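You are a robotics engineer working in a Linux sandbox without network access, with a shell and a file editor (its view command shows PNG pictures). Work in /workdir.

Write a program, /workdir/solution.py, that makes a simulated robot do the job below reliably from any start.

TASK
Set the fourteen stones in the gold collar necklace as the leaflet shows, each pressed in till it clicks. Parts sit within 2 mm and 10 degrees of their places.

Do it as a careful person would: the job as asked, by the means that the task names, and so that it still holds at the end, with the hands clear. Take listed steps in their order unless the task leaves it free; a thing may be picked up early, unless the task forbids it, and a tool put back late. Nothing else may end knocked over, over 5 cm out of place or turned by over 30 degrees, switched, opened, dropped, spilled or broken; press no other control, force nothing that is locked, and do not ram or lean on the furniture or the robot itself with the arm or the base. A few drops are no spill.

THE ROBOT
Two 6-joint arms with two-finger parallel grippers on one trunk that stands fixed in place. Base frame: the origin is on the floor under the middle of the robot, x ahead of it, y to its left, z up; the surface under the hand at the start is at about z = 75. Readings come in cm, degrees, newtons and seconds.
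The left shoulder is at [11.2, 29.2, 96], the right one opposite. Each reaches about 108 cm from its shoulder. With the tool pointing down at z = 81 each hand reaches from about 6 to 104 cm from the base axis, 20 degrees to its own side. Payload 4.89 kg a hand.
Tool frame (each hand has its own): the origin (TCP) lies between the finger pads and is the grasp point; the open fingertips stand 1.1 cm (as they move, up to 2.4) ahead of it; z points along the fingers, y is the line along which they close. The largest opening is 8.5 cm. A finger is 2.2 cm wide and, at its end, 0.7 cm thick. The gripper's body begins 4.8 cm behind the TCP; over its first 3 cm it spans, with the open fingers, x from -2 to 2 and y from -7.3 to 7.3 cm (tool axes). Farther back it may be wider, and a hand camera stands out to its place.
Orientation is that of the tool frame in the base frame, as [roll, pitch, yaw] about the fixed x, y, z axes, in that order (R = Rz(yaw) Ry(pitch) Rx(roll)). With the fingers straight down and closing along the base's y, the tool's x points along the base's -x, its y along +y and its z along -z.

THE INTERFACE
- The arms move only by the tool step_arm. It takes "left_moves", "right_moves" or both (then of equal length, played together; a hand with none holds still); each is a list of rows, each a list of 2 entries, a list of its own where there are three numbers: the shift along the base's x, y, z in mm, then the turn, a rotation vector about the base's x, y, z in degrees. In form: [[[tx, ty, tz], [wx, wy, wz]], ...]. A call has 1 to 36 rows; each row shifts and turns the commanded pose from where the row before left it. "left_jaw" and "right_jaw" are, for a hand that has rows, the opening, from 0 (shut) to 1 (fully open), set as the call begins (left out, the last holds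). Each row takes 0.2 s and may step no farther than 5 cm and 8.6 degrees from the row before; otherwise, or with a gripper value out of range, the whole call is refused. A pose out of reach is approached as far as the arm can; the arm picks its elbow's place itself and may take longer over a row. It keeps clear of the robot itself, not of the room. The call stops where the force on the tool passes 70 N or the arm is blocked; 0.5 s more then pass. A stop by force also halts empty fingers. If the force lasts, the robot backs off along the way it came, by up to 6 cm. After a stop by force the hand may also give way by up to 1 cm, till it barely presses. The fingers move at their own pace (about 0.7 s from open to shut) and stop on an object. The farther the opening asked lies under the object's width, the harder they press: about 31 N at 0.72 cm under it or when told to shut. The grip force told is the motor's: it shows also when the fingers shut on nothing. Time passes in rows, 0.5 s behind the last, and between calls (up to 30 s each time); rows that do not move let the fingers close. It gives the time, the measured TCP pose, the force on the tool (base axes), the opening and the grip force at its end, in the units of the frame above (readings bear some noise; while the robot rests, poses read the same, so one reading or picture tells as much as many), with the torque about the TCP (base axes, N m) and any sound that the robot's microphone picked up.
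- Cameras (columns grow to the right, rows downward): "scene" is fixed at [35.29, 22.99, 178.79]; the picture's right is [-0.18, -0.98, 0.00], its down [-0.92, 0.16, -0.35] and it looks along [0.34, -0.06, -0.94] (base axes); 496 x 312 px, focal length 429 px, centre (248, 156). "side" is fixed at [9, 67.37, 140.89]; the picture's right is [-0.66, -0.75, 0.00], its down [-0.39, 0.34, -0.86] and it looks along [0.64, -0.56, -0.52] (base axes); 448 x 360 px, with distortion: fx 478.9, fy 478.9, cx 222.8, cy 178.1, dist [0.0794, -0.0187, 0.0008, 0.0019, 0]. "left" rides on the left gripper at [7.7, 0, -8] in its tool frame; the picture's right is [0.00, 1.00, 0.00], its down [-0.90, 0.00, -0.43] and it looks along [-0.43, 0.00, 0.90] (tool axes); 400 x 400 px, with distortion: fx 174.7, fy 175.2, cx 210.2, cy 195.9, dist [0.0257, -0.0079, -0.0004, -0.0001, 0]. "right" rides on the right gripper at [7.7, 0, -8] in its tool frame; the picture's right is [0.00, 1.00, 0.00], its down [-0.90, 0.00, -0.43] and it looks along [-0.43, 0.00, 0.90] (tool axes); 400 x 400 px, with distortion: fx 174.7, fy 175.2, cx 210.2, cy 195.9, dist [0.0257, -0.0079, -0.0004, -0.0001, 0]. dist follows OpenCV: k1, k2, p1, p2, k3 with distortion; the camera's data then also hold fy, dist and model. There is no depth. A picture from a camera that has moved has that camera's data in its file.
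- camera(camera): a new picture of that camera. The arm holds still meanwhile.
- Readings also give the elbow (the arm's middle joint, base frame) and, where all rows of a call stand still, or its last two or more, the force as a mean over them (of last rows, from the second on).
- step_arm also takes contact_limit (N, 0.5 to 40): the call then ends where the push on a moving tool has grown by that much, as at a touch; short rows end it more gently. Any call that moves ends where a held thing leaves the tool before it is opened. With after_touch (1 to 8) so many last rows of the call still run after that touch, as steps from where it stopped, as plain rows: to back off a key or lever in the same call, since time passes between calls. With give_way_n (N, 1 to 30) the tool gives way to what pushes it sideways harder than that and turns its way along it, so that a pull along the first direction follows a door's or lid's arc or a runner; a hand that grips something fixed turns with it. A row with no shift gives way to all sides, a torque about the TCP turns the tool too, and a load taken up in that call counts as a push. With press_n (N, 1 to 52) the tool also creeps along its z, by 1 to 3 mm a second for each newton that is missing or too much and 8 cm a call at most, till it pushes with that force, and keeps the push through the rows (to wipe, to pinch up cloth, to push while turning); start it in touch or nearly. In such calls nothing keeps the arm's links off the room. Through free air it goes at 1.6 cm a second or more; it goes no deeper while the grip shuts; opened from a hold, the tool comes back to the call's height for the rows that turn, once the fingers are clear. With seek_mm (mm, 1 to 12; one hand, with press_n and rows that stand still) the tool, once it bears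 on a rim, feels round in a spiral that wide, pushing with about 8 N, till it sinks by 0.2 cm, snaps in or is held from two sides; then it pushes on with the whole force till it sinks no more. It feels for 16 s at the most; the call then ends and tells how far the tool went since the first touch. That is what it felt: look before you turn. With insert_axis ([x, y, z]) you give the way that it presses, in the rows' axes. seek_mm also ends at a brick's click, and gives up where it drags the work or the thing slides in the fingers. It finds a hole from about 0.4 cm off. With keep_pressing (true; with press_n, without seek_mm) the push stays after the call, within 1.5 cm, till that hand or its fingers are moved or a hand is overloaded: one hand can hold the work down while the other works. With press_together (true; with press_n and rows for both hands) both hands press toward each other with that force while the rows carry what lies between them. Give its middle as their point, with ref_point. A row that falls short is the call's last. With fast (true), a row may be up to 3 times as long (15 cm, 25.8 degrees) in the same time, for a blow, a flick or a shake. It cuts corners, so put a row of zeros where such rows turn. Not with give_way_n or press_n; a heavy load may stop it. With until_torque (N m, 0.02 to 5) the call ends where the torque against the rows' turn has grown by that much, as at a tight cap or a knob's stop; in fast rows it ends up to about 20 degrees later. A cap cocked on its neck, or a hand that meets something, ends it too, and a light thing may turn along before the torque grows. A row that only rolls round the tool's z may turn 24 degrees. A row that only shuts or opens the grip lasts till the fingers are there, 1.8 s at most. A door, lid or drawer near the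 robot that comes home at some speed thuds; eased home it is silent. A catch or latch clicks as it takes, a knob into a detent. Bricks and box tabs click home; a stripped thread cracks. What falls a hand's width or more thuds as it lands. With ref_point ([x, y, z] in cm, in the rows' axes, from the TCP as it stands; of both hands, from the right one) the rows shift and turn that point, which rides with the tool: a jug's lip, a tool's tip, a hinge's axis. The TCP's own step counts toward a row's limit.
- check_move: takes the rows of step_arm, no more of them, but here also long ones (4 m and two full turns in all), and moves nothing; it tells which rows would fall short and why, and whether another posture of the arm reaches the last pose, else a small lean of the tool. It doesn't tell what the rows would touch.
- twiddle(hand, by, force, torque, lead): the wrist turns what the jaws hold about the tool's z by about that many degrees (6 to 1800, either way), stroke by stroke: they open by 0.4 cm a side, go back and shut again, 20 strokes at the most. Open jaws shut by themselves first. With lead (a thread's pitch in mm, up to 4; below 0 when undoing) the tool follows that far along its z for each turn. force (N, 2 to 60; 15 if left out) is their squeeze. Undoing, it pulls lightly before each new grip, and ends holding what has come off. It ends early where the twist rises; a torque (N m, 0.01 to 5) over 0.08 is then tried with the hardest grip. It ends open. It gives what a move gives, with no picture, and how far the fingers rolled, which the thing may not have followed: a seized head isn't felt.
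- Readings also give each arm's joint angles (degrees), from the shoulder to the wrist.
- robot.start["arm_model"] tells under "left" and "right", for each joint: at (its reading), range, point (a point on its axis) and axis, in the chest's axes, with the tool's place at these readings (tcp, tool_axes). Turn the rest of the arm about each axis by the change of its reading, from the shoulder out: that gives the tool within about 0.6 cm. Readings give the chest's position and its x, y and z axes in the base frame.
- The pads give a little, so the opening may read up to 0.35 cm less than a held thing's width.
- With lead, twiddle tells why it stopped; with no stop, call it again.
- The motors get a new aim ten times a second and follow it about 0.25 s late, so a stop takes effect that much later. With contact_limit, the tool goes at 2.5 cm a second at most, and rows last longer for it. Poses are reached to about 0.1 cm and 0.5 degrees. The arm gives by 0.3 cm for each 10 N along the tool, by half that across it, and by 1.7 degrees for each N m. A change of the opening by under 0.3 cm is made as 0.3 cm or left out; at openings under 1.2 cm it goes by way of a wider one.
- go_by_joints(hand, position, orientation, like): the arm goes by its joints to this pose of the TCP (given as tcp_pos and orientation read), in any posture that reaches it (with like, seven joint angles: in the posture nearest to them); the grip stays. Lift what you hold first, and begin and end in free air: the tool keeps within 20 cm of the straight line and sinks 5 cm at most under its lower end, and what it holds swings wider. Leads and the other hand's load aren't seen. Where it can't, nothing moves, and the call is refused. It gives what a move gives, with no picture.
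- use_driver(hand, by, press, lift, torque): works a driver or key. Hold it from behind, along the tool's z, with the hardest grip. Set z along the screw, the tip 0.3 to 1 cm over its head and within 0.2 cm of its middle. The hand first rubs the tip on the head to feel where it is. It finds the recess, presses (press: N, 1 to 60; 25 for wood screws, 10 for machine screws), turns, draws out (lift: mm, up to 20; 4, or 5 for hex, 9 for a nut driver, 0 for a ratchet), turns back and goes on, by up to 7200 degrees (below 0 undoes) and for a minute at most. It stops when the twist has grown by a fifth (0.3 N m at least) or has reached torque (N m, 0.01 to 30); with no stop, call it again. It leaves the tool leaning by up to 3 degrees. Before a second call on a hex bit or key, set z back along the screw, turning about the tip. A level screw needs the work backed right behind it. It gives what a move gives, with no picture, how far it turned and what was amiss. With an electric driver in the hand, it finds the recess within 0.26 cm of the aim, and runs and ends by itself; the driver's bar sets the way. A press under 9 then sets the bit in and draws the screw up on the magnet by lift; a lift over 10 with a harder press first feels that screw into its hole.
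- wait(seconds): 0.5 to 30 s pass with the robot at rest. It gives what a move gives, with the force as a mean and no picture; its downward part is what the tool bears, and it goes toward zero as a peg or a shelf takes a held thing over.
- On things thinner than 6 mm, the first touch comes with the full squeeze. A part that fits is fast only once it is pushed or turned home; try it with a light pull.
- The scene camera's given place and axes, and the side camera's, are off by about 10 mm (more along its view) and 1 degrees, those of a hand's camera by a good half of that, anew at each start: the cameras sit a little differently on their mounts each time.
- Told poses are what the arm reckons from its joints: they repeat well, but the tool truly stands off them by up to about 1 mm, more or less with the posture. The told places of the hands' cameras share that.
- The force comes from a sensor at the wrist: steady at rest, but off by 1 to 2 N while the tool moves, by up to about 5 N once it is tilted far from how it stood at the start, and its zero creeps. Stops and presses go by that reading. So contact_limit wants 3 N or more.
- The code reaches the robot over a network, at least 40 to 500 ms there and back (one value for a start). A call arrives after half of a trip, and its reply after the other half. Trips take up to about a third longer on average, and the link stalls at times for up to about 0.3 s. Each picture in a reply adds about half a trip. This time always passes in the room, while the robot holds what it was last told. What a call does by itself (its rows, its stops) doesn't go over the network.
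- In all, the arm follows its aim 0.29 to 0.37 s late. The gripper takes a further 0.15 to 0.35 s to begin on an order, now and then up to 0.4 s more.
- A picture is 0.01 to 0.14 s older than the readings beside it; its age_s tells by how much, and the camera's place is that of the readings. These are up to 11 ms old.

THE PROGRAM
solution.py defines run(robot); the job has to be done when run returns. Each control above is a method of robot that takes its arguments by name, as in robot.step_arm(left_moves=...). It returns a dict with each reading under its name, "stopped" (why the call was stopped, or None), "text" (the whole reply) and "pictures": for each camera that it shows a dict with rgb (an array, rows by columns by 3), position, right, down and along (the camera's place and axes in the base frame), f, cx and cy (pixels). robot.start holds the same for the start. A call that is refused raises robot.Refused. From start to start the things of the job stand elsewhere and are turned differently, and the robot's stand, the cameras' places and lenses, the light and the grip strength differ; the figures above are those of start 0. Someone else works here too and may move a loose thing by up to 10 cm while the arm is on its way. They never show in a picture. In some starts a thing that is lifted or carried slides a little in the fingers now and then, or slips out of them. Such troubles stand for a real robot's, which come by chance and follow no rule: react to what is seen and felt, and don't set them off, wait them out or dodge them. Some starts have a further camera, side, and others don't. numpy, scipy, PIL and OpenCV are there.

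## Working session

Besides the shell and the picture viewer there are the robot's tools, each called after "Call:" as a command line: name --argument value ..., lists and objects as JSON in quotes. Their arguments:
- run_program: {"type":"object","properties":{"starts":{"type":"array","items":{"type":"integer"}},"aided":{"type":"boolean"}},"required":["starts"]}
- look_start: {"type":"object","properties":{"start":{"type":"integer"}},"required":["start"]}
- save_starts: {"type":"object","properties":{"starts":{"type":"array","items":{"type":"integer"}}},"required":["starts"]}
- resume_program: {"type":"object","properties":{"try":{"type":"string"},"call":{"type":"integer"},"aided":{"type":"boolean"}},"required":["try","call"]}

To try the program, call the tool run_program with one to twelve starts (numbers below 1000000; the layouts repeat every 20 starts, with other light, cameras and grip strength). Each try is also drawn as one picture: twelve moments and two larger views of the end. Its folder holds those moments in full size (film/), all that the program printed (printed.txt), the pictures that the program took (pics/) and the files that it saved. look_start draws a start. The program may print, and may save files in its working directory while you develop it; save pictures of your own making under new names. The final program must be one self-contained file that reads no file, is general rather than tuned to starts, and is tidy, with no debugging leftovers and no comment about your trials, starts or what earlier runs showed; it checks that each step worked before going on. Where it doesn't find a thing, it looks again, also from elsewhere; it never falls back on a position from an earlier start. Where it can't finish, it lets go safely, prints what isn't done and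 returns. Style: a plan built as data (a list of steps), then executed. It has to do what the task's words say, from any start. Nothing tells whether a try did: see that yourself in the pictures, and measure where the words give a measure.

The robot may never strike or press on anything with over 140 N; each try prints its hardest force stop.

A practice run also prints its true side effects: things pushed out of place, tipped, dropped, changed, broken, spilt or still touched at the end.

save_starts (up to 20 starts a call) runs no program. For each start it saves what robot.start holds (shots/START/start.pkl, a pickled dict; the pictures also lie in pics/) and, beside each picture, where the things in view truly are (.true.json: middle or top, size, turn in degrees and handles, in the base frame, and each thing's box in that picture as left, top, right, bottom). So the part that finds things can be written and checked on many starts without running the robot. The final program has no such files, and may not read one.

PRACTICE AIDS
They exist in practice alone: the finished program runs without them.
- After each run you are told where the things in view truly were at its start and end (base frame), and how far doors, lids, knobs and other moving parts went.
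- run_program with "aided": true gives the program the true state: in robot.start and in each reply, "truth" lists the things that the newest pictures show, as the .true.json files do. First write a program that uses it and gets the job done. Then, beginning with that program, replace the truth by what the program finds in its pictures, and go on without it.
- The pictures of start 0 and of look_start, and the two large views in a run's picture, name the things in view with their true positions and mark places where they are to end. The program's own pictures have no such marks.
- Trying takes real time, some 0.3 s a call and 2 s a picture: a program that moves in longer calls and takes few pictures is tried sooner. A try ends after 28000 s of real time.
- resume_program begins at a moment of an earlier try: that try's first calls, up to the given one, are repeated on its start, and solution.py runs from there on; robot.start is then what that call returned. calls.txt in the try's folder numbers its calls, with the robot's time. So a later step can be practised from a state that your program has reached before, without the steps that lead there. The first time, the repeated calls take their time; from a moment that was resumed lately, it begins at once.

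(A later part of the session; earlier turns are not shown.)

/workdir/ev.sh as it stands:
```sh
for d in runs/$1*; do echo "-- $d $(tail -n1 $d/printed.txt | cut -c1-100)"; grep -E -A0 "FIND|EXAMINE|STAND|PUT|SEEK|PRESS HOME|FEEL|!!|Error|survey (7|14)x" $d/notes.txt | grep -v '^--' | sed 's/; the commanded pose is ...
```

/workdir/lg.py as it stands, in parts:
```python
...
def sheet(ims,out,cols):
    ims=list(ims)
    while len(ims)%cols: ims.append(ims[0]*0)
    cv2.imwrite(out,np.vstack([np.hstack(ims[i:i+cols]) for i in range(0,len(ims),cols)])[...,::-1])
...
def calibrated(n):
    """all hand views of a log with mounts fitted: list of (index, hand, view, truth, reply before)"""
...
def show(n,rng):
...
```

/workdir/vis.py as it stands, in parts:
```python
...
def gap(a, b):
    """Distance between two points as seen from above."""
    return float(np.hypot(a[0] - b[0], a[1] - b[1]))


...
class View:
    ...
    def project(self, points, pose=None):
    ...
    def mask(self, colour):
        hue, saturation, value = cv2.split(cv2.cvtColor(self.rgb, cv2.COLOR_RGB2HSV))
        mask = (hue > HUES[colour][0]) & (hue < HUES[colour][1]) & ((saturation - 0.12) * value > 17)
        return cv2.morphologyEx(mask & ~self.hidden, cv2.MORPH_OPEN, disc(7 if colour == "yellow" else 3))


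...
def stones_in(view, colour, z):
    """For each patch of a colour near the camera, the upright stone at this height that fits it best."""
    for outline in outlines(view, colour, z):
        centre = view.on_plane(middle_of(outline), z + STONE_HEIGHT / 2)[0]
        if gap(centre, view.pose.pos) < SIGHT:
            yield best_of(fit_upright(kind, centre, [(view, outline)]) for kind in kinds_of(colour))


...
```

Call:
run_program --starts '[100,101,102,104,105,106,107,108,111,112,114,117]' --aided true

```text
start 100: the program ran to its end; ended at 600 s after 299 calls; force stops 0; side effects: none; picture: runs/012_start100/film.png
truly, at the start (base frame, cm): purple oblong stone middle [71.7, -7.5, 78.1], turned -79.0 degrees; pink round stone middle [76.7, 23.5, 78.1], turned -109.0 degrees; pink round stone middle [76.7, -7.5, 78.1], turned -95.0 degrees; teal square stone middle [66.7, 23.5, 78.1], turned -57.0 degrees; teal square stone middle [61.7, -7.5, 78.1], turned -62.0 degrees; yellow round stone middle [75.2, -13.0, 78.1], turned -66.0 degrees; yellow round stone middle [71.7, 23.5, 78.1], turned -98.0 degrees; teal teardrop stone middle [64.2, 29.0, 78.1], turned -91.0 degrees; purple oval stone middle [64.2, -13.0, 78.1], turned -78.0 degrees; purple oval stone middle [75.2, 29.0, 78.1], turned -121.0 degrees; pink teardrop stone middle [61.7, 23.5, 78.1], turned -86.0 degrees; pink teardrop stone middle [69.7, -13.0, 78.1], turned -106.0 degrees; teal oval stone middle [69.7, 29.0, 78.1], turned -63.0 degrees; teal oval stone middle [66.7, -7.5, 78.1], turned -121.0 degrees; necklace frame middle [69.4, 8.0, 77.8], turned -90.0 degrees; necklace board middle [69.2, 8.0, 76.7], turned -90.0 degrees
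truly, at the end (base frame, cm): purple oblong stone middle [65.5, 8.0, 78.3], turned -89.0 degrees; pink round stone middle [66.3, 11.6, 78.3], turned -119.0 degrees; pink round stone middle [66.2, 4.4, 78.3], turned -91.0 degrees; teal square stone middle [68.3, 14.5, 78.3], turned 0.0 degrees; teal square stone middle [68.3, 1.5, 78.3], turned 180.0 degrees; yellow round stone middle [71.3, 0.0, 78.3], turned -180.0 degrees; yellow round stone middle [71.3, 16.0, 78.3], turned -2.0 degrees; teal teardrop stone middle [61.6, 8.0, 78.3], turned -91.0 degrees; purple oval stone middle [62.2, 4.4, 78.3], turned -90.0 degrees; purple oval stone middle [62.2, 11.6, 78.3], turned -88.0 degrees; pink teardrop stone middle [63.8, 14.8, 78.3], turned -90.0 degrees; pink teardrop stone middle [63.7, 1.2, 78.3], turned -90.0 degrees; teal oval stone middle [66.2, 17.4, 78.3], turned -90.0 degrees; teal oval stone middle [66.2, -1.4, 78.3], turned -92.0 degrees; scarf middle [51.4, -49.4, 77.3], its own corners [[48.5, -52.1, 75.5], [43.5, -58.0, 79.7], [44.7, -40.8, 75.0], [54.9, -39.1, 75.0]], 23% lying open; bracelet sleeve middle [69.6, -41.5, 75.6], turned -90.0 degrees
truly, parts that move: label printer power button slides from 0 (shut) to 2 (open) mm: -0 at the start, -0 to -0 on the way, -0 at the end
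All fourteen stones are set.

start 101: the program ran to its end; ended at 933 s after 405 calls; force stops 0; side effects: none; picture: runs/012_start101/film.png
truly, at the start (base frame, cm): purple oblong stone middle [71.7, -22.5, 78.1], turned -79.0 degrees; pink round stone middle [76.7, 8.5, 78.1], turned -109.0 degrees; pink round stone middle [76.7, -22.5, 78.1], turned -95.0 degrees; teal square stone middle [66.7, 8.5, 78.1], turned -57.0 degrees; teal square stone middle [61.7, -22.5, 78.1], turned -62.0 degrees; yellow round stone middle [75.2, -28.0, 78.1], turned -66.0 degrees; yellow round stone middle [71.7, 8.5, 78.1], turned -98.0 degrees; teal teardrop stone middle [64.2, 14.0, 78.1], turned -91.0 degrees; purple oval stone middle [64.2, -28.0, 78.1], turned -78.0 degrees; purple oval stone middle [75.2, 14.0, 78.1], turned -121.0 degrees; pink teardrop stone middle [61.7, 8.5, 78.1], turned -86.0 degrees; pink teardrop stone middle [69.7, -28.0, 78.1], turned -106.0 degrees; teal oval stone middle [69.7, 14.0, 78.1], turned -63.0 degrees; teal oval stone middle [66.7, -22.5, 78.1], turned -121.0 degrees; thank you card middle [70.0, 27.5, 75.0], turned -94.0 degrees; order slip middle [64.5, 42.0, 75.0], turned -90.0 degrees
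truly, at the end (base frame, cm): purple oblong stone middle [65.5, -7.0, 78.3], turned -90.0 degrees; pink round stone middle [66.3, -3.4, 78.3], turned -120.0 degrees; pink round stone middle [66.2, -10.6, 78.3], turned -91.0 degrees; teal square stone middle [68.3, -0.6, 78.3], turned 0.0 degrees; teal square stone middle [68.3, -13.5, 78.3], turned 180.0 degrees; yellow round stone middle [71.3, -15.0, 78.3], turned 150.0 degrees; yellow round stone middle [71.3, 1.0, 78.3], turned 1.0 degrees; teal teardrop stone middle [61.6, -7.0, 78.3], turned -91.0 degrees; purple oval stone middle [62.1, -10.6, 78.3], turned -92.0 degrees; purple oval stone middle [62.2, -3.4, 78.3], turned -89.0 degrees; pink teardrop stone middle [63.8, -0.2, 78.3], turned -91.0 degrees; pink teardrop stone middle [63.7, -13.8, 78.3], turned -89.0 degrees; teal oval stone middle [66.3, 2.4, 78.3], turned -88.0 degrees; teal oval stone middle [66.2, -16.4, 78.3], turned -90.0 degrees; order slip middle [64.5, 42.0, 75.0], turned -90.0 degrees; scarf middle [51.4, -64.4, 77.3], its own corners [[48.5, -67.1, 75.5], [43.5, -73.0, 79.7], [44.7, -55.8, 75.0], [54.8, -54.1, 75.0]], 23% lying open
truly, parts that move: label printer power button slides from 0 (shut) to 2 (open) mm: -0 at the start, -0 to -0 on the way, -0 at the end; label printer print button slides from 0 (shut) to 2 (open) mm: -0 at the start, -0 to -0 on the way, -0 at the end
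All fourteen stones are set.

start 102: the program ran to its end; ended at 669 s after 349 calls; force stops 0; side effects: none; picture: runs/012_start102/film.png
truly, at the start (base frame, cm): purple oblong stone middle [66.7, -27.5, 78.1], turned -79.0 degrees; pink round stone middle [71.7, 3.5, 78.1], turned -109.0 degrees; pink round stone middle [71.7, -27.5, 78.1], turned -95.0 degrees; teal square stone middle [61.7, 3.5, 78.1], turned -57.0 degrees; teal square stone middle [56.7, -27.5, 78.1], turned -62.0 degrees; yellow round stone middle [70.2, -33.0, 78.1], turned -66.0 degrees; yellow round stone middle [66.7, 3.5, 78.1], turned -98.0 degrees; teal teardrop stone middle [59.2, 9.0, 78.1], turned -91.0 degrees; purple oval stone middle [59.2, -33.0, 78.1], turned -78.0 degrees; purple oval stone middle [70.2, 9.0, 78.1], turned -121.0 degrees; pink teardrop stone middle [56.7, 3.5, 78.1], turned -86.0 degrees; pink teardrop stone middle [64.7, -33.0, 78.1], turned -106.0 degrees; teal oval stone middle [64.7, 9.0, 78.1], turned -63.0 degrees; teal oval stone middle [61.7, -27.5, 78.1], turned -121.0 degrees; thank you card middle [65.0, 22.5, 75.0], turned -94.0 degrees; stationery box middle [91.2, -38.3, 124.2], turned -90.0 degrees
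truly, at the end (base frame, cm): purple oblong stone middle [60.5, -12.0, 78.3], turned -89.0 degrees; pink round stone middle [61.2, -8.4, 78.3], turned -119.0 degrees; pink round stone middle [61.2, -15.6, 78.3], turned -89.0 degrees; teal square stone middle [63.3, -5.6, 78.3], turned 0.0 degrees; teal square stone middle [63.3, -18.5, 78.3], turned -179.0 degrees; yellow round stone middle [66.3, -20.1, 78.3], turned -30.0 degrees; yellow round stone middle [66.3, -4.0, 78.3], turned 0.0 degrees; teal teardrop stone middle [56.6, -12.1, 78.3], turned -90.0 degrees; purple oval stone middle [57.1, -15.6, 78.3], turned -90.0 degrees; purple oval stone middle [57.1, -8.5, 78.3], turned -89.0 degrees; pink teardrop stone middle [58.7, -5.2, 78.3], turned -90.0 degrees; pink teardrop stone middle [58.7, -18.9, 78.3], turned -92.0 degrees; teal oval stone middle [61.2, -2.7, 78.3], turned -90.0 degrees; teal oval stone middle [61.2, -21.4, 78.3], turned -91.0 degrees; flower brooch middle [59.0, 48.0, 75.4], turned 180.0 degrees; order slip middle [59.5, 37.0, 75.0], turned -90.0 degrees
truly, parts that move: label printer power button slides from 0 (shut) to 2 (open) mm: -0 at the start, -0 to -0 on the way, -0 at the end; label printer print button slides from 0 (shut) to 2 (open) mm: -0 at the start, -0 to -0 on the way, -0 at the end
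All fourteen stones are set.

start 104: the program ran to its end; ended at 550 s after 305 calls; force stops 0; side effects: none; picture: runs/012_start104/film.png
truly, at the start (base frame, cm): purple oblong stone middle [61.7, -7.5, 78.1], turned -79.0 degrees; pink round stone middle [66.7, 23.5, 78.1], turned -109.0 degrees; pink round stone middle [66.7, -7.5, 78.1], turned -95.0 degrees; teal square stone middle [56.7, 23.5, 78.1], turned -57.0 degrees; teal square stone middle [51.7, -7.5, 78.1], turned -62.0 degrees; yellow round stone middle [65.2, -13.0, 78.1], turned -66.0 degrees; yellow round stone middle [61.7, 23.5, 78.1], turned -98.0 degrees; teal teardrop stone middle [54.2, 29.0, 78.1], turned -91.0 degrees; purple oval stone middle [54.2, -13.0, 78.1], turned -78.0 degrees; purple oval stone middle [65.2, 29.0, 78.1], turned -121.0 degrees; pink teardrop stone middle [51.7, 23.5, 78.1], turned -86.0 degrees; pink teardrop stone middle [59.7, -13.0, 78.1], turned -106.0 degrees; teal oval stone middle [59.7, 29.0, 78.1], turned -63.0 degrees; teal oval stone middle [56.7, -7.5, 78.1], turned -121.0 degrees; necklace frame middle [59.4, 8.0, 77.8], turned -90.0 degrees; necklace board middle [59.2, 8.0, 76.7], turned -90.0 degrees
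truly, at the end (base frame, cm): purple oblong stone middle [55.5, 8.0, 78.3], turned -90.0 degrees; pink round stone middle [56.3, 11.6, 78.3], turned -120.0 degrees; pink round stone middle [56.2, 4.4, 78.3], turned -91.0 degrees; teal square stone middle [58.3, 14.5, 78.3], turned 0.0 degrees; teal square stone middle [58.3, 1.5, 78.3], turned 180.0 degrees; yellow round stone middle [61.3, 0.0, 78.3], turned -180.0 degrees; yellow round stone middle [61.3, 16.0, 78.3], turned 0.0 degrees; teal teardrop stone middle [51.6, 8.0, 78.3], turned -90.0 degrees; purple oval stone middle [52.2, 4.4, 78.3], turned -91.0 degrees; purple oval stone middle [52.2, 11.6, 78.3], turned -91.0 degrees; pink teardrop stone middle [53.8, 14.8, 78.3], turned -90.0 degrees; pink teardrop stone middle [53.7, 1.2, 78.3], turned -90.0 degrees; teal oval stone middle [56.2, 17.4, 78.3], turned -90.0 degrees; teal oval stone middle [56.2, -1.4, 78.3], turned -90.0 degrees; scarf middle [41.4, -49.4, 77.3], its own corners [[38.5, -52.1, 75.5], [33.5, -58.0, 79.7], [34.7, -40.8, 75.0], [44.9, -39.1, 75.0]], 23% lying open; bracelet sleeve middle [59.6, -41.5, 75.6], turned -90.0 degrees
truly, parts that move: label printer power button slides from 0 (shut) to 2 (open) mm: -0 at the start, -0 to -0 on the way, -0 at the end
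All fourteen stones are set.

start 105: the program ran to its end; ended at 612 s after 304 calls; force stops 0; side effects: none; picture: runs/012_start105/film.png
truly, at the start (base frame, cm): purple oblong stone middle [76.7, -22.5, 78.1], turned -79.0 degrees; pink round stone middle [81.7, 8.5, 78.1], turned -109.0 degrees; pink round stone middle [81.7, -22.5, 78.1], turned -95.0 degrees; teal square stone middle [71.7, 8.5, 78.1], turned -57.0 degrees; teal square stone middle [66.7, -22.5, 78.1], turned -62.0 degrees; yellow round stone middle [80.2, -28.0, 78.1], turned -66.0 degrees; yellow round stone middle [76.7, 8.5, 78.1], turned -98.0 degrees; teal teardrop stone middle [69.2, 14.0, 78.1], turned -91.0 degrees; purple oval stone middle [69.2, -28.0, 78.1], turned -78.0 degrees; purple oval stone middle [80.2, 14.0, 78.1], turned -121.0 degrees; pink teardrop stone middle [66.7, 8.5, 78.1], turned -86.0 degrees; pink teardrop stone middle [74.7, -28.0, 78.1], turned -106.0 degrees; teal oval stone middle [74.7, 14.0, 78.1], turned -63.0 degrees; teal oval stone middle [71.7, -22.5, 78.1], turned -121.0 degrees; thank you card middle [75.0, 27.5, 75.0], turned -94.0 degrees; order slip middle [69.5, 42.0, 75.0], turned -90.0 degrees
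truly, at the end (base frame, cm): purple oblong stone middle [70.5, -7.0, 78.3], turned -90.0 degrees; pink round stone middle [71.3, -3.4, 78.3], turned -120.0 degrees; pink round stone middle [71.2, -10.6, 78.3], turned -91.0 degrees; teal square stone middle [73.3, -0.5, 78.3], turned 0.0 degrees; teal square stone middle [73.3, -13.5, 78.3], turned 180.0 degrees; yellow round stone middle [76.3, -15.0, 78.3], turned -180.0 degrees; yellow round stone middle [76.3, 1.0, 78.3], turned 60.0 degrees; teal teardrop stone middle [66.6, -7.0, 78.3], turned -91.0 degrees; purple oval stone middle [67.1, -10.6, 78.3], turned -90.0 degrees; purple oval stone middle [67.2, -3.4, 78.3], turned -93.0 degrees; pink teardrop stone middle [68.8, -0.2, 78.3], turned -88.0 degrees; pink teardrop stone middle [68.7, -13.8, 78.3], turned -90.0 degrees; teal oval stone middle [71.3, 2.4, 78.3], turned -88.0 degrees; teal oval stone middle [71.2, -16.4, 78.3], turned -90.0 degrees; scarf middle [56.4, -64.4, 77.3], its own corners [[53.5, -67.1, 75.5], [48.5, -73.0, 79.7], [49.7, -55.8, 75.0], [59.8, -54.1, 75.0]], 23% lying open; order slip middle [69.5, 42.0, 75.0], turned -90.0 degrees
truly, parts that move: label printer power button slides from 0 (shut) to 2 (open) mm: -0 at the start, -0 to -0 on the way, -0 at the end
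All fourteen stones are set.

start 106: the program ran to its end; ended at 656 s after 299 calls; force stops 0; side effects: none; picture: runs/012_start106/film.png
truly, at the start (base frame, cm): purple oblong stone middle [61.7, -12.5, 78.1], turned -79.0 degrees; pink round stone middle [66.7, 18.5, 78.1], turned -109.0 degrees; pink round stone middle [66.7, -12.5, 78.1], turned -95.0 degrees; teal square stone middle [56.7, 18.5, 78.1], turned -57.0 degrees; teal square stone middle [51.7, -12.5, 78.1], turned -62.0 degrees; yellow round stone middle [65.2, -18.0, 78.1], turned -66.0 degrees; yellow round stone middle [61.7, 18.5, 78.1], turned -98.0 degrees; teal teardrop stone middle [54.2, 24.0, 78.1], turned -91.0 degrees; purple oval stone middle [54.2, -18.0, 78.1], turned -78.0 degrees; purple oval stone middle [65.2, 24.0, 78.1], turned -121.0 degrees; pink teardrop stone middle [51.7, 18.5, 78.1], turned -86.0 degrees; pink teardrop stone middle [59.7, -18.0, 78.1], turned -106.0 degrees; teal oval stone middle [59.7, 24.0, 78.1], turned -63.0 degrees; teal oval stone middle [56.7, -12.5, 78.1], turned -121.0 degrees; thank you card middle [60.0, 37.5, 75.0], turned -94.0 degrees; necklace frame middle [59.4, 3.0, 77.8], turned -90.0 degrees
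truly, at the end (base frame, cm): purple oblong stone middle [55.5, 3.0, 78.3], turned -90.0 degrees; pink round stone middle [56.2, 6.6, 78.3], turned -121.0 degrees; pink round stone middle [56.2, -0.6, 78.3], turned -90.0 degrees; teal square stone middle [58.3, 9.5, 78.3], turned 0.0 degrees; teal square stone middle [58.3, -3.5, 78.3], turned 180.0 degrees; yellow round stone middle [61.3, -5.0, 78.3], turned -178.0 degrees; yellow round stone middle [61.3, 11.0, 78.3], turned 1.0 degrees; teal teardrop stone middle [51.6, 3.0, 78.3], turned -91.0 degrees; purple oval stone middle [52.1, -0.6, 78.3], turned -91.0 degrees; purple oval stone middle [52.2, 6.6, 78.3], turned -90.0 degrees; pink teardrop stone middle [53.7, 9.8, 78.3], turned -90.0 degrees; pink teardrop stone middle [53.7, -3.8, 78.3], turned -92.0 degrees; teal oval stone middle [56.2, 12.4, 78.3], turned -89.0 degrees; teal oval stone middle [56.2, -6.4, 78.3], turned -92.0 degrees; scarf middle [41.4, -54.4, 77.3], its own corners [[38.5, -57.1, 75.5], [33.5, -63.0, 79.7], [34.7, -45.8, 75.0], [44.9, -44.1, 75.0]], 23% lying open; bracelet sleeve middle [59.6, -46.5, 75.6], turned -90.0 degrees
truly, parts that move: label printer power button slides from 0 (shut) to 2 (open) mm: -0 at the start, -0 to -0 on the way, -0 at the end
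All fourteen stones are set.

start 107: the program ran to its end; ended at 611 s after 305 calls; force stops 0; side effects: none; picture: runs/012_start107/film.png
truly, at the start (base frame, cm): purple oblong stone middle [61.7, -22.5, 78.1], turned -79.0 degrees; pink round stone middle [66.7, 8.5, 78.1], turned -109.0 degrees; pink round stone middle [66.7, -22.5, 78.1], turned -95.0 degrees; teal square stone middle [56.7, 8.5, 78.1], turned -57.0 degrees; teal square stone middle [51.7, -22.5, 78.1], turned -62.0 degrees; yellow round stone middle [65.2, -28.0, 78.1], turned -66.0 degrees; yellow round stone middle [61.7, 8.5, 78.1], turned -98.0 degrees; teal teardrop stone middle [54.2, 14.0, 78.1], turned -91.0 degrees; purple oval stone middle [54.2, -28.0, 78.1], turned -78.0 degrees; purple oval stone middle [65.2, 14.0, 78.1], turned -121.0 degrees; pink teardrop stone middle [51.7, 8.5, 78.1], turned -86.0 degrees; pink teardrop stone middle [59.7, -28.0, 78.1], turned -106.0 degrees; teal oval stone middle [59.7, 14.0, 78.1], turned -63.0 degrees; teal oval stone middle [56.7, -22.5, 78.1], turned -121.0 degrees; eyelet press lever middle [81.8, 50.0, 100.5], turned to -0.0 degrees (shut 0.0, open 50.0); seal embosser handle middle [84.9, 31.0, 83.4], turned to -0.0 degrees (shut 0.0, open 18.0)
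truly, at the end (base frame, cm): purple oblong stone middle [55.5, -7.0, 78.3], turned -90.0 degrees; pink round stone middle [56.2, -3.4, 78.3], turned -120.0 degrees; pink round stone middle [56.3, -10.6, 78.3], turned -89.0 degrees; teal square stone middle [58.3, -0.6, 78.3], turned 0.0 degrees; teal square stone middle [58.3, -13.5, 78.3], turned -180.0 degrees; yellow round stone middle [61.3, -15.0, 78.3], turned 180.0 degrees; yellow round stone middle [61.3, 1.0, 78.3], turned 1.0 degrees; teal teardrop stone middle [51.6, -7.0, 78.3], turned -88.0 degrees; purple oval stone middle [52.2, -10.6, 78.3], turned -90.0 degrees; purple oval stone middle [52.1, -3.5, 78.3], turned -90.0 degrees; pink teardrop stone middle [53.7, -0.2, 78.3], turned -89.0 degrees; pink teardrop stone middle [53.8, -13.9, 78.3], turned -89.0 degrees; teal oval stone middle [56.2, 2.3, 78.3], turned -87.0 degrees; teal oval stone middle [56.2, -16.4, 78.3], turned -90.0 degrees; order slip middle [54.5, 42.0, 75.0], turned -90.0 degrees; padded mailer middle [58.0, -42.0, 75.7], turned -88.0 degrees
truly, parts that move: eyelet press lever turns from 0 (shut) to 50 (open) degrees: -0 at the start, -0 to -0 on the way, -0 at the end; seal embosser handle turns from 0 (shut) to 18 (open) degrees: -0 at the start, -0 to -0 on the way, -0 at the end; label printer power button slides from 0 (shut) to 2 (open) mm: -0 at the start, -0 to -0 on the way, -0 at the end
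All fourteen stones are set.

start 108: the program ran to its end; ended at 545 s after 291 calls; force stops 0; side effects: none; picture: runs/012_start108/film.png
truly, at the start (base frame, cm): purple oblong stone middle [66.7, -22.5, 78.1], turned -79.0 degrees; pink round stone middle [71.7, 8.5, 78.1], turned -109.0 degrees; pink round stone middle [71.7, -22.5, 78.1], turned -95.0 degrees; teal square stone middle [61.7, 8.5, 78.1], turned -57.0 degrees; teal square stone middle [56.7, -22.5, 78.1], turned -62.0 degrees; yellow round stone middle [70.2, -28.0, 78.1], turned -66.0 degrees; yellow round stone middle [66.7, 8.5, 78.1], turned -98.0 degrees; teal teardrop stone middle [59.2, 14.0, 78.1], turned -91.0 degrees; purple oval stone middle [59.2, -28.0, 78.1], turned -78.0 degrees; purple oval stone middle [70.2, 14.0, 78.1], turned -121.0 degrees; pink teardrop stone middle [56.7, 8.5, 78.1], turned -86.0 degrees; pink teardrop stone middle [64.7, -28.0, 78.1], turned -106.0 degrees; teal oval stone middle [64.7, 14.0, 78.1], turned -63.0 degrees; teal oval stone middle [61.7, -22.5, 78.1], turned -121.0 degrees; thank you card middle [65.0, 27.5, 75.0], turned -94.0 degrees; stationery box middle [91.2, -33.3, 124.2], turned -90.0 degrees
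truly, at the end (base frame, cm): purple oblong stone middle [60.5, -7.0, 78.3], turned -90.0 degrees; pink round stone middle [61.2, -3.4, 78.3], turned -120.0 degrees; pink round stone middle [61.2, -10.6, 78.3], turned -90.0 degrees; teal square stone middle [63.3, -0.6, 78.3], turned 0.0 degrees; teal square stone middle [63.3, -13.5, 78.3], turned 180.0 degrees; yellow round stone middle [66.3, -15.0, 78.3], turned 180.0 degrees; yellow round stone middle [66.3, 1.0, 78.3], turned -1.0 degrees; teal teardrop stone middle [56.6, -7.0, 78.3], turned -91.0 degrees; purple oval stone middle [57.2, -10.6, 78.3], turned -91.0 degrees; purple oval stone middle [57.2, -3.4, 78.3], turned -89.0 degrees; pink teardrop stone middle [58.7, -0.2, 78.3], turned -91.0 degrees; pink teardrop stone middle [58.7, -13.8, 78.3], turned -89.0 degrees; teal oval stone middle [61.2, 2.4, 78.3], turned -90.0 degrees; teal oval stone middle [61.2, -16.4, 78.3], turned -91.0 degrees; order slip middle [59.5, 42.0, 75.0], turned -90.0 degrees; padded mailer middle [63.0, -42.0, 75.7], turned -88.0 degrees
truly, parts that move: label printer power button slides from 0 (shut) to 2 (open) mm: -0 at the start, -0 to -0 on the way, -0 at the end
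All fourteen stones are set.

start 111: the program ran to its end; ended at 590 s after 287 calls; force stops 0; side effects: none; picture: runs/012_start111/film.png
truly, at the start (base frame, cm): purple oblong stone middle [61.7, -12.5, 78.1], turned -79.0 degrees; pink round stone middle [66.7, 18.5, 78.1], turned -109.0 degrees; pink round stone middle [66.7, -12.5, 78.1], turned -95.0 degrees; teal square stone middle [56.7, 18.5, 78.1], turned -57.0 degrees; teal square stone middle [51.7, -12.5, 78.1], turned -62.0 degrees; yellow round stone middle [65.2, -18.0, 78.1], turned -66.0 degrees; yellow round stone middle [61.7, 18.5, 78.1], turned -98.0 degrees; teal teardrop stone middle [54.2, 24.0, 78.1], turned -91.0 degrees; purple oval stone middle [54.2, -18.0, 78.1], turned -78.0 degrees; purple oval stone middle [65.2, 24.0, 78.1], turned -121.0 degrees; pink teardrop stone middle [51.7, 18.5, 78.1], turned -86.0 degrees; pink teardrop stone middle [59.7, -18.0, 78.1], turned -106.0 degrees; teal oval stone middle [59.7, 24.0, 78.1], turned -63.0 degrees; teal oval stone middle [56.7, -12.5, 78.1], turned -121.0 degrees; eyelet press lever middle [81.8, 60.0, 100.5], turned to -0.0 degrees (shut 0.0, open 50.0); code scanner power button middle [88.0, 23.0, 101.4], slid to -0.0 (shut 0.0, open 0.2)
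truly, at the end (base frame, cm): purple oblong stone middle [55.5, 3.0, 78.3], turned -90.0 degrees; pink round stone middle [56.3, 6.6, 78.3], turned -120.0 degrees; pink round stone middle [56.2, -0.6, 78.3], turned -89.0 degrees; teal square stone middle [58.3, 9.5, 78.3], turned 0.0 degrees; teal square stone middle [58.3, -3.4, 78.3], turned 180.0 degrees; yellow round stone middle [61.2, -5.0, 78.3], turned 180.0 degrees; yellow round stone middle [61.3, 11.0, 78.3], turned 0.0 degrees; teal teardrop stone middle [51.6, 3.1, 78.3], turned -89.0 degrees; purple oval stone middle [52.1, -0.5, 78.3], turned -91.0 degrees; purple oval stone middle [52.2, 6.6, 78.3], turned -90.0 degrees; pink teardrop stone middle [53.8, 9.9, 78.3], turned -90.0 degrees; pink teardrop stone middle [53.7, -3.8, 78.3], turned -91.0 degrees; teal oval stone middle [56.3, 12.4, 78.3], turned -91.0 degrees; teal oval stone middle [56.2, -6.3, 78.3], turned -90.0 degrees; scarf middle [41.4, -54.4, 77.3], its own corners [[38.5, -57.1, 75.5], [33.5, -63.0, 79.7], [34.7, -45.8, 75.0], [44.9, -44.1, 75.0]], 23% lying open; bracelet sleeve middle [59.6, -46.5, 75.6], turned -90.0 degrees
truly, parts that move: eyelet press lever turns from 0 (shut) to 50 (open) degrees: -0 at the start, -0 to -0 on the way, -0 at the end; code scanner power button slides from 0 (shut) to 2 (open) mm: -0 at the start, -0 to -0 on the way, -0 at the end; label printer power button slides from 0 (shut) to 2 (open) mm: -0 at the start, -0 to -0 on the way, -0 at the end
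All fourteen stones are set.

start 112: the program ran to its end; ended at 831 s after 387 calls; force stops 0; side effects: none; picture: runs/012_start112/film.png
truly, at the start (base frame, cm): purple oblong stone middle [71.7, -17.5, 78.1], turned -79.0 degrees; pink round stone middle [76.7, 13.5, 78.1], turned -109.0 degrees; pink round stone middle [76.7, -17.5, 78.1], turned -95.0 degrees; teal square stone middle [66.7, 13.5, 78.1], turned -57.0 degrees; teal square stone middle [61.7, -17.5, 78.1], turned -62.0 degrees; yellow round stone middle [75.2, -23.0, 78.1], turned -66.0 degrees; yellow round stone middle [71.7, 13.5, 78.1], turned -98.0 degrees; teal teardrop stone middle [64.2, 19.0, 78.1], turned -91.0 degrees; purple oval stone middle [64.2, -23.0, 78.1], turned -78.0 degrees; purple oval stone middle [75.2, 19.0, 78.1], turned -121.0 degrees; pink teardrop stone middle [61.7, 13.5, 78.1], turned -86.0 degrees; pink teardrop stone middle [69.7, -23.0, 78.1], turned -106.0 degrees; teal oval stone middle [69.7, 19.0, 78.1], turned -63.0 degrees; teal oval stone middle [66.7, -17.5, 78.1], turned -121.0 degrees; necklace frame middle [69.3, -2.0, 77.8], turned -90.0 degrees; necklace board middle [69.2, -2.0, 76.7], turned -90.0 degrees
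truly, at the end (base frame, cm): purple oblong stone middle [65.5, -2.0, 78.3], turned -90.0 degrees; pink round stone middle [66.3, 1.6, 78.3], turned -120.0 degrees; pink round stone middle [66.2, -5.6, 78.3], turned -89.0 degrees; teal square stone middle [68.3, 4.5, 78.3], turned 0.0 degrees; teal square stone middle [68.3, -8.5, 78.3], turned 180.0 degrees; yellow round stone middle [71.3, -10.0, 78.3], turned 180.0 degrees; yellow round stone middle [71.3, 6.0, 78.3], turned -1.0 degrees; teal teardrop stone middle [61.6, -2.0, 78.3], turned -90.0 degrees; purple oval stone middle [62.1, -5.6, 78.3], turned -90.0 degrees; purple oval stone middle [62.2, 1.6, 78.3], turned -90.0 degrees; pink teardrop stone middle [63.8, 4.8, 78.3], turned -91.0 degrees; pink teardrop stone middle [63.7, -8.8, 78.3], turned -92.0 degrees; teal oval stone middle [66.3, 7.4, 78.3], turned -88.0 degrees; teal oval stone middle [66.2, -11.4, 78.3], turned -90.0 degrees; scarf middle [51.4, -59.4, 77.3], its own corners [[48.5, -62.1, 75.5], [43.5, -68.0, 79.7], [44.7, -50.8, 75.0], [54.9, -49.1, 75.0]], 23% lying open; order slip middle [64.5, 47.0, 75.0], turned -90.0 degrees
truly, parts that move: label printer power button slides from 0 (shut) to 2 (open) mm: -0 at the start, -0 to -0 on the way, -0 at the end
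All fourteen stones are set.

start 114: the program ran to its end; ended at 567 s after 294 calls; force stops 0; side effects: none; picture: runs/012_start114/film.png
truly, at the start (base frame, cm): purple oblong stone middle [66.7, -27.5, 78.1], turned -79.0 degrees; pink round stone middle [71.7, 3.5, 78.1], turned -109.0 degrees; pink round stone middle [71.7, -27.5, 78.1], turned -95.0 degrees; teal square stone middle [61.7, 3.5, 78.1], turned -57.0 degrees; teal square stone middle [56.7, -27.5, 78.1], turned -62.0 degrees; yellow round stone middle [70.2, -33.0, 78.1], turned -66.0 degrees; yellow round stone middle [66.7, 3.5, 78.1], turned -98.0 degrees; teal teardrop stone middle [59.2, 9.0, 78.1], turned -90.0 degrees; purple oval stone middle [59.2, -33.0, 78.1], turned -78.0 degrees; purple oval stone middle [70.2, 9.0, 78.1], turned -121.0 degrees; pink teardrop stone middle [56.7, 3.5, 78.1], turned -86.0 degrees; pink teardrop stone middle [64.7, -33.0, 78.1], turned -106.0 degrees; teal oval stone middle [64.7, 9.0, 78.1], turned -63.0 degrees; teal oval stone middle [61.7, -27.5, 78.1], turned -121.0 degrees; code scanner power button middle [93.0, 8.0, 101.4], slid to -0.0 (shut 0.0, open 0.2); necklace frame middle [64.3, -12.0, 77.8], turned -90.0 degrees
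truly, at the end (base frame, cm): purple oblong stone middle [60.5, -12.0, 78.3], turned -89.0 degrees; pink round stone middle [61.2, -8.4, 78.3], turned -121.0 degrees; pink round stone middle [61.2, -15.6, 78.3], turned -92.0 degrees; teal square stone middle [63.3, -5.5, 78.3], turned 0.0 degrees; teal square stone middle [63.3, -18.5, 78.3], turned 180.0 degrees; yellow round stone middle [66.3, -20.0, 78.3], turned -180.0 degrees; yellow round stone middle [66.3, -4.0, 78.3], turned 0.0 degrees; teal teardrop stone middle [56.6, -12.0, 78.3], turned -90.0 degrees; purple oval stone middle [57.1, -15.6, 78.3], turned -91.0 degrees; purple oval stone middle [57.2, -8.4, 78.3], turned -89.0 degrees; pink teardrop stone middle [58.7, -5.2, 78.3], turned -90.0 degrees; pink teardrop stone middle [58.7, -18.8, 78.3], turned -91.0 degrees; teal oval stone middle [61.2, -2.6, 78.3], turned -90.0 degrees; teal oval stone middle [61.2, -21.4, 78.3], turned -90.0 degrees; flower brooch middle [59.0, 48.0, 75.4], turned -180.0 degrees; order slip middle [59.5, 37.0, 75.0], turned -90.0 degrees
truly, parts that move: code scanner power button slides from 0 (shut) to 2 (open) mm: -0 at the start, -0 to -0 on the way, -0 at the end; label printer power button slides from 0 (shut) to 2 (open) mm: -0 at the start, -0 to -0 on the way, -0 at the end
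All fourteen stones are set.

start 117: the program ran to its end; ended at 726 s after 358 calls; force stops 0; side effects: none; picture: runs/012_start117/film.png
truly, at the start (base frame, cm): purple oblong stone middle [76.7, -7.5, 78.1], turned -79.0 degrees; pink round stone middle [81.7, 23.5, 78.1], turned -109.0 degrees; pink round stone middle [81.7, -7.5, 78.1], turned -95.0 degrees; teal square stone middle [71.7, 23.5, 78.1], turned -57.0 degrees; teal square stone middle [66.7, -7.5, 78.1], turned -62.0 degrees; yellow round stone middle [80.2, -13.0, 78.1], turned -66.0 degrees; yellow round stone middle [76.7, 23.5, 78.1], turned -98.0 degrees; teal teardrop stone middle [69.2, 29.0, 78.1], turned -91.0 degrees; purple oval stone middle [69.2, -13.0, 78.1], turned -78.0 degrees; purple oval stone middle [80.2, 29.0, 78.1], turned -121.0 degrees; pink teardrop stone middle [66.7, 23.5, 78.1], turned -86.0 degrees; pink teardrop stone middle [74.7, -13.0, 78.1], turned -106.0 degrees; teal oval stone middle [74.7, 29.0, 78.1], turned -63.0 degrees; teal oval stone middle [71.7, -7.5, 78.1], turned -121.0 degrees; necklace frame middle [74.4, 8.0, 77.8], turned -90.0 degrees; necklace board middle [74.2, 8.0, 76.7], turned -90.0 degrees
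truly, at the end (base frame, cm): purple oblong stone middle [70.5, 8.0, 78.3], turned -90.0 degrees; pink round stone middle [71.2, 11.6, 78.3], turned -121.0 degrees; pink round stone middle [71.2, 4.4, 78.3], turned -90.0 degrees; teal square stone middle [73.3, 14.4, 78.3], turned 0.0 degrees; teal square stone middle [73.3, 1.5, 78.3], turned 180.0 degrees; yellow round stone middle [76.3, 0.0, 78.3], turned -151.0 degrees; yellow round stone middle [76.3, 16.0, 78.3], turned 0.0 degrees; teal teardrop stone middle [66.6, 8.0, 78.3], turned -91.0 degrees; purple oval stone middle [67.1, 4.4, 78.3], turned -92.0 degrees; purple oval stone middle [67.1, 11.6, 78.3], turned -89.0 degrees; pink teardrop stone middle [68.7, 14.8, 78.3], turned -89.0 degrees; pink teardrop stone middle [68.7, 1.2, 78.3], turned -90.0 degrees; teal oval stone middle [71.2, 17.4, 78.3], turned -89.0 degrees; teal oval stone middle [71.2, -1.4, 78.3], turned -91.0 degrees; scarf middle [56.4, -49.4, 77.3], its own corners [[53.5, -52.1, 75.5], [48.5, -58.0, 79.7], [49.7, -40.8, 75.0], [59.9, -39.1, 75.0]], 23% lying open; bracelet sleeve middle [74.6, -41.5, 75.6], turned -90.0 degrees
truly, parts that move: label printer power button slides from 0 (shut) to 2 (open) mm: -0 at the start, -0 to -0 on the way, -0 at the end; label printer print button slides from 0 (shut) to 2 (open) mm: -0 at the start, -0 to -0 on the way, -0 at the end
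All fourteen stones are set.
```

```bash
cd /workdir && sh ev.sh 012 150 | grep -v "it sank" | sed 's/} <.*//'; grep -h " eased" runs/012*/notes.txt | tr -d ')' | awk '{print $5}' | sort -n | awk '{a[NR]=$1} END{print a[1],a[2],a[int(NR/2)],a[NR]}'
```

```text
-- runs/012_start100 All fourteen stones are set.
206 PRESS HOME <-10.65 3.58 0.17 y0.0 t0.0> 1.28 1
224 !! None pop
-- runs/012_start101 All fourteen stones are set.
37 FIND yellow round [68.77 7.81 77.59]
51 EXAMINE 5 {yellow round <74.35 3.93 77.59 y-2.8 t0.0> m0.27 true [74.4, 3.9, 78.1] y-3 t0
152 !!  10 (right hand): the held thing left the tool None
152 FIND teal square [65.86 -17.44 77.59]
164 EXAMINE 5 {teal square <64.85 -18.52 77.87 y-21.4 t0.0> m0.25 true [64.8, -18.4, 78.1] y158 t180
164 STAND UP {teal square <64.85 -18.52 78.57 y158.6 t180.0> m0.25 true [64.8, -18.4, 78.1] y158 t180} 0.40 0.55 put 0.00 180.00
173 PUT <71.38 -21.52 77.91 y-81.9 t0.0> [-0.01 -0.01 -0.02] True (0.10 -0.10 0.30)
175 FIND teal square [71.37 -21.54 77.59]
187 EXAMINE 5 {teal square <71.28 -20.43 77.88 y-3.6 t0.0> m0.24 true [71.3, -20.3, 78.1] y177 t180
187 STAND UP {teal square <71.28 -20.43 78.58 y176.4 t180.0> m0.24 true [71.3, -20.3, 78.1] y177 t180} 1.50 2.16 put -30.00 90.00
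195 PUT <71.21 -21.28 78.33 y86.5 t30.0> [0.08 -0.00 -0.07] True (0.30 0.20 0.00)
197 FIND teal square [71.25 -21.27 77.59]
209 EXAMINE 5 {teal square <71.29 -21.46 78.38 y-30.3 t91.2> m0.33 true [71.3, -20.8, 78.4] y178 t90
209 STAND UP {teal square <71.29 -21.46 78.38 y-30.3 t91.2> m0.33 true [71.3, -20.8, 78.4] y178 t90} 1.50 0.21 put -10.00 26.19
217 PUT <71.71 -22.55 77.93 y85.3 t10.0> [-0.03 0.00 0.02] True (-0.10 -0.40 -0.40)
219 FIND teal square [71.72 -22.56 77.59]
231 EXAMINE 5 {teal square <71.80 -22.30 77.62 y-2.2 t0.0> m0.23 true [71.8, -22.1, 78.1] y-3 t0
254 !!  8 (right hand): the held thing left the tool None
254 FIND yellow round [73.30 -22.68 77.59]
266 EXAMINE 5 {yellow round <73.76 -24.55 77.61 y14.0 t0.0> m0.15 true [73.7, -24.4, 78.1] y-16 t0
295 SEEK <62.30 -10.68 78.05 y-9.6 t1.6> 1
347 SEEK <66.30 2.38 78.01 y11.0 t1.3> 1
-- runs/012_start102 All fourteen stones are set.
121 SEEK <66.27 -4.07 78.17 y105.3 t1.3> 1
150 !!  10 (right hand): the held thing left the tool None
150 FIND yellow round [67.91 -26.19 77.60]
162 EXAMINE 5 {yellow round <69.96 -26.36 77.86 y-14.6 t0.0> m0.36 true [70.0, -26.5, 78.1] y15 t180
162 STAND UP {yellow round <69.96 -26.36 78.56 y165.4 t180.0> m0.36 true [70.0, -26.5, 78.1] y15 t180} 1.50 2.11 put -30.00 90.00
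169 PUT <69.91 -25.11 78.25 y-89.8 t30.0> [-0.07 0.08 0.04] True (-0.80 2.00 0.40)
171 FIND yellow round [69.86 -25.10 77.60]
183 EXAMINE 5 {yellow round <69.82 -25.21 78.45 y-92.1 t88.9> m0.37 true [69.9, -25.8, 78.5] y90 t90
183 STAND UP {yellow round <69.82 -25.21 78.45 y-92.1 t88.9> m0.37 true [69.9, -25.8, 78.5] y90 t90} 1.50 0.21 put -10.00 23.89
191 PUT <69.91 -24.07 77.96 y-90.3 t10.0> [-0.02 0.00 -0.02] True (-0.70 0.80 0.60)
193 FIND yellow round [69.89 -24.07 77.60]
205 EXAMINE 5 {yellow round <69.89 -24.48 77.62 y12.2 t0.0> m0.34 true [69.9, -24.6, 78.1] y162 t0
-- runs/012_start104 All fourteen stones are set.
274 FIND pink teardrop [59.66 -13.10 77.64]
286 EXAMINE 5 {pink teardrop <66.38 -8.05 77.69 y46.0 t0.0> m0.31 true [66.5, -8.0, 78.1] y46 t0
-- runs/012_start105 All fourteen stones are set.
75 FIND pink round [81.77 8.45 77.57]
87 EXAMINE 5 {pink round <81.70 8.40 77.64 y12.1 t0.0> m0.30 true [81.7, 8.5, 78.1] y-19 t0
-- runs/012_start106 All fourteen stones are set.
267 !! None pop
282 SEEK <53.50 -3.85 77.95 y0.1 t1.1> 0
294 PRESS HOME <-9.06 -6.82 0.17 y-0.0 t0.0> 1.28 1
-- runs/012_start107 All fourteen stones are set.
274 FIND pink teardrop [59.66 -28.13 77.58]
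286 EXAMINE 5 {pink teardrop <67.57 -26.82 77.62 y15.6 t0.0> m0.30 true [67.6, -26.7, 78.1] y16 t0
-- runs/012_start108 All fourteen stones are set.
-- runs/012_start111 All fourteen stones are set.
-- runs/012_start112 All fourteen stones are set.
190 !!  10 (left hand): the held thing left the tool None
190 FIND purple oval [62.03 1.33 77.52]
202 EXAMINE 5 {purple oval <64.40 3.20 78.73 y-71.7 t153.8> m0.38 true [64.3, 3.5, 78.4] y110 t152
202 STAND UP {purple oval <64.26 3.48 78.09 y109.0 t26.7> m0.41 true [64.3, 3.5, 78.4] y110 t152} 0.40 -0.07 put 0.00 16.33
210 PUT <69.00 11.83 78.15 y-70.6 t0.0> [0.05 -0.00 0.10] True (-0.30 0.70 2.40)
212 FIND purple oval [69.00 11.86 77.52]
224 EXAMINE 5 {purple oval <69.04 11.60 77.79 y-62.0 t0.0> m0.37 true [69.1, 11.7, 78.1] y118 t180
224 STAND UP {purple oval <69.04 11.60 78.49 y118.0 t180.0> m0.37 true [69.1, 11.7, 78.1] y118 t180} 1.50 2.35 put -30.00 90.00
231 PUT <68.58 13.11 78.17 y-76.9 t30.0> [0.01 0.07 0.03] True (0.00 0.30 2.10)
233 FIND purple oval [68.59 13.16 77.52]
245 EXAMINE 5 {purple oval <69.75 13.29 78.33 y-71.1 t91.3> m0.45 true [69.9, 12.9, 78.4] y104 t90
245 STAND UP {purple oval <69.75 13.29 78.33 y-71.1 t91.3> m0.45 true [69.9, 12.9, 78.4] y104 t90} 1.50 0.23 put 60.00 31.32
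253 PUT <70.44 11.22 78.72 y103.9 t60.0> [0.00 -0.02 -0.00] True (-1.30 0.70 3.60)
255 FIND purple oval [70.42 11.16 77.52]
267 EXAMINE 5 {purple oval <70.06 12.44 77.57 y27.7 t0.0> m0.41 true [70.1, 12.5, 78.1] y27 t0
319 FIND pink teardrop [61.74 13.43 77.52]
331 EXAMINE 5 {pink teardrop <61.67 13.43 77.58 y4.6 t0.0> m0.29 true [61.7, 13.5, 78.1] y4 t0
-- runs/012_start114 All fourteen stones are set.
-- runs/012_start117 All fourteen stones are set.
156 !!  6 (right hand): the held thing left the tool None
156 FIND yellow round [78.71 -9.09 77.61]
168 EXAMINE 5 {yellow round <79.69 -8.66 77.90 y1.3 t0.0> m0.17 true [79.8, -8.7, 78.1] y151 t180
168 STAND UP {yellow round <79.69 -8.66 78.60 y-178.7 t180.0> m0.17 true [79.8, -8.7, 78.1] y151 t180} 1.50 2.11 put -30.00 90.00
176 PUT <79.81 -9.75 78.26 y105.9 t30.0> [0.03 -0.01 -0.02] True (0.90 1.00 1.20)
178 FIND yellow round [79.82 -9.76 77.61]
190 EXAMINE 5 {yellow round <79.77 -9.43 78.52 y105.5 t90.5> m0.23 true [79.8, -9.0, 78.5] y106 t90
190 STAND UP {yellow round <79.77 -9.43 78.52 y105.5 t90.5> m0.23 true [79.8, -9.0, 78.5] y106 t90} 1.50 0.30 put -10.00 25.46
198 PUT <80.36 -10.29 77.99 y104.9 t10.0> [-0.01 -0.01 0.06] True (0.40 0.70 2.50)
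200 FIND yellow round [80.35 -10.31 77.61]
212 EXAMINE 5 {yellow round <80.22 -9.77 77.63 y-3.5 t0.0> m0.18 true [80.4, -9.8, 78.1] y57 t0
261 SEEK <67.16 11.55 78.18 y9.3 t1.3> 1
1.20 1.60 4.20 5.00
```

```bash
cd /workdir && cat > t12.py <<'E'
from lg import *
show((12,100),range(221,227))
show((12,106),range(264,270))
show((12,106),range(280,290))
E
OMP_NUM_THREADS=1 python3 t12.py; grep -B3 "FIND pink" runs/012_start105/notes.txt runs/012_start112/notes.txt | cut -c1-150; grep -h " cal " runs/012_start105/notes.txt runs/012_start112/notes.txt
```

```text
221 l 5 [0.   0.   0.51] {} [61.39, 8.0, 80.46] [180.0, -0.1, 179.9] [-2.6, 0.1, 11.8] 1.87 31.5  None
222 l 3 [0.   0.   0.24] {} [61.39, 8.0, 80.46] [180.0, 0.1, 179.9] [1.4, -0.3, 7.0] 1.87 32.0  None
223 l 3 [0.   0.   0.12] {} [61.39, 8.0, 80.46] [-180.0, -0.1, 179.9] [-0.5, -0.6, 5.1] 1.87 31.4  None
224 l 3 [0.   0.   0.07] {} [61.35, 7.99, 80.47] [-180.0, 0.0, 179.9] [0.1, -1.0, 3.0] 1.87 32.3  pop
225 l 6 [0. 0. 0.] {'left_jaw': 0.27} [61.34, 7.99, 80.39] [-180.0, -0.1, 179.9] [-0.1, -1.3, 0.0] 2.3 0.0  snap
226 l 5 [0.   0.   2.65] {} [61.35, 7.98, 82.96] [-180.0, 0.0, 179.9] [0.7, -1.0, -0.8] 2.3 0.1  None
264 r 6 [0. 0. 0.] {'ight_jaw': 0.0} [56.25, -6.52, 80.56] [180.0, 0.1, 169.4] [0.9, 0.4, 2.4] 1.56 17.1  None
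265 r 8 [0. 0. 0.] {'press_n': 24} [56.25, -6.48, 80.44] [179.9, 0.3, 169.4] [-2.2, -1.1, 23.6] 1.56 17.2  snap
266 r 5 [0.   0.   0.52] {} [56.25, -6.47, 80.44] [180.0, 0.2, 169.2] [1.0, 0.2, 12.9] 1.56 17.1  None
267 r 4 [0.   0.   0.26] {} [56.24, -6.49, 80.44] [-179.9, 0.2, 168.9] [1.9, 0.9, 5.9] 1.56 16.9  pop
268 r 3 [0.   0.   0.09] {} [56.24, -6.49, 80.45] [-179.8, 0.1, 168.9] [0.4, -0.4, 4.1] 1.56 17.1  None
269 r 6 [0. 0. 0.] {'ight_jaw': 0.23} [56.23, -6.49, 80.36] [-179.8, 0.1, 169.0] [0.2, -0.3, 0.1] 2.0 0.1  snap
280 r 6 [ 0.05  0.03 -1.25] {'ct_limit': 7} [53.47, -3.82, 80.73] [179.8, 0.2, 179.1] [0.0, -0.2, 0.6] 1.85 17.6  the force on the tool changed None
281 r 6 [0. 0. 0.] {'ight_jaw': 0.0} [53.47, -3.82, 80.73] [179.8, 0.3, 179.1] [-0.4, -0.4, 0.8] 1.85 17.7  None
282 r 8 [0. 0. 0.] {'press_n': 24, 'seek_mm': 3} [53.55, -3.85, 80.49] [179.9, -1.1, -179.9] [-1.0, -0.6, 3.1] 1.85 17.6  it sank and bears again, or i None
283 r 8 [0. 0. 0.] {'press_n': 24} [53.57, -3.86, 80.44] [179.9, -1.1, -179.9] [-5.6, -4.1, 24.6] 1.85 16.7  None
284 r 8 [0. 0. 0.] {'press_n': 32} [53.58, -3.86, 80.44] [179.9, -1.1, -179.9] [-7.7, -5.1, 31.4] 1.85 17.2  None
285 r 5 [0.   0.   0.71] {} [53.58, -3.86, 80.44] [179.9, -1.2, -179.9] [-4.3, -3.0, 17.2] 1.85 17.6  None
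286 r 4 [0.   0.   0.36] {} [53.58, -3.86, 80.45] [179.9, -1.2, -179.9] [-1.8, -1.4, 8.2] 1.85 17.5  None
287 r 3 [0.   0.   0.15] {} [53.58, -3.86, 80.46] [179.9, -1.2, -179.9] [-1.5, -1.0, 5.6] 1.85 17.6  None
288 r 3 [0.   0.   0.09] {} [53.57, -3.85, 80.49] [179.9, -1.2, -179.9] [-0.7, -0.7, 3.3] 1.85 17.3  None
289 r 6 [0. 0. 0.] {'ight_jaw': 0.26} [53.57, -3.85, 80.39] [179.9, -1.2, -179.9] [-0.4, -0.3, 0.7] 2.24 0.0  None
runs/012_start105/notes.txt-66 press 24 0.47 (-5.60 -2.10 23.60) 1
runs/012_start105/notes.txt-69 eased (-0.60 0.40 5.00)
runs/012_start105/notes.txt-71 == set the left pink round stone
runs/012_start105/notes.txt:75 FIND pink round [81.77 8.45 77.57]
--
runs/012_start112/notes.txt-312 press 24 0.46 (-3.70 0.70 23.90) 1
runs/012_start112/notes.txt-315 eased (1.00 -1.70 4.40)
runs/012_start112/notes.txt-317 == set the left pink teardrop stone
runs/012_start112/notes.txt:319 FIND pink teardrop [61.74 13.43 77.52]
11 cal (12 12 12 12 12) [0.54 -0.36 0.07] <77.79 -7.06 77.57 y0.3 t0.0> 0.10
30 cal (12 12 12 12 12) [0.12 -0.22 0.09] <77.66 -6.80 77.55 y0.3 t0.0> 0.11
11 cal (12 12 11 12 12) [0.20 0.06 -0.07] <72.72 -2.03 77.52 y0.5 t0.0> 0.11
30 cal (12 12 12 12 12) [0.31 0.06 0.11] <72.76 -1.91 77.50 y0.2 t0.0> 0.11
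```

```bash
cd /workdir && cat > t19.py <<'E'
from lg import *
ims=[]
for n,idx,c in (((12,105),75,[81.7,8.5,78.1]),((12,112),319,[61.7,13.5,78.1]),((11,23),224,[51.7,8.5,78.1]),((11,30),103,[61.7,8.5,78.1]),((11,30),227,[51.7,8.5,78.1])):
    V,N=calibrated(n)
    X=[x for x in V if x[0]==idx]
    if not X: print(n,idx,'no picture',[N[h][1].pos[2] for h in N]); continue
    i,h,v,T=X[0]; col='yellow' if idx==103 else 'pink'
    print(n,[(s.kind,s.centre,round(s.misfit,2)) for s in stones_in(v,col,N[h][1].pos[2]) if gap(s.centre,c)<2])
    m=v.project(np.array(c)).astype(int)-30
    for im in (v.rgb,np.dstack([v.mask(col)*255.]*3)):
        ims.append(cv2.resize(im[m[1]:m[1]+60,m[0]:m[0]+60],None,fx=4,fy=4,interpolation=cv2.INTER_NEAREST).clip(0,255).astype(np.uint8))
sheet(ims,'v/a.png',4)
E
OMP_NUM_THREADS=1 python3 t19.py
```

```text
(12, 105) [('pink teardrop', array([81.39,  8.38, 78.07]), 0.31)]
(12, 112) [('pink round', array([61.27, 13.44, 78.04]), 0.75)]
(11, 23) [('pink round', array([51.31,  8.57, 78.01]), 0.83)]
(11, 30) []
(11, 30) [('pink round', array([51.26,  8.57, 77.97]), 0.92)]
```

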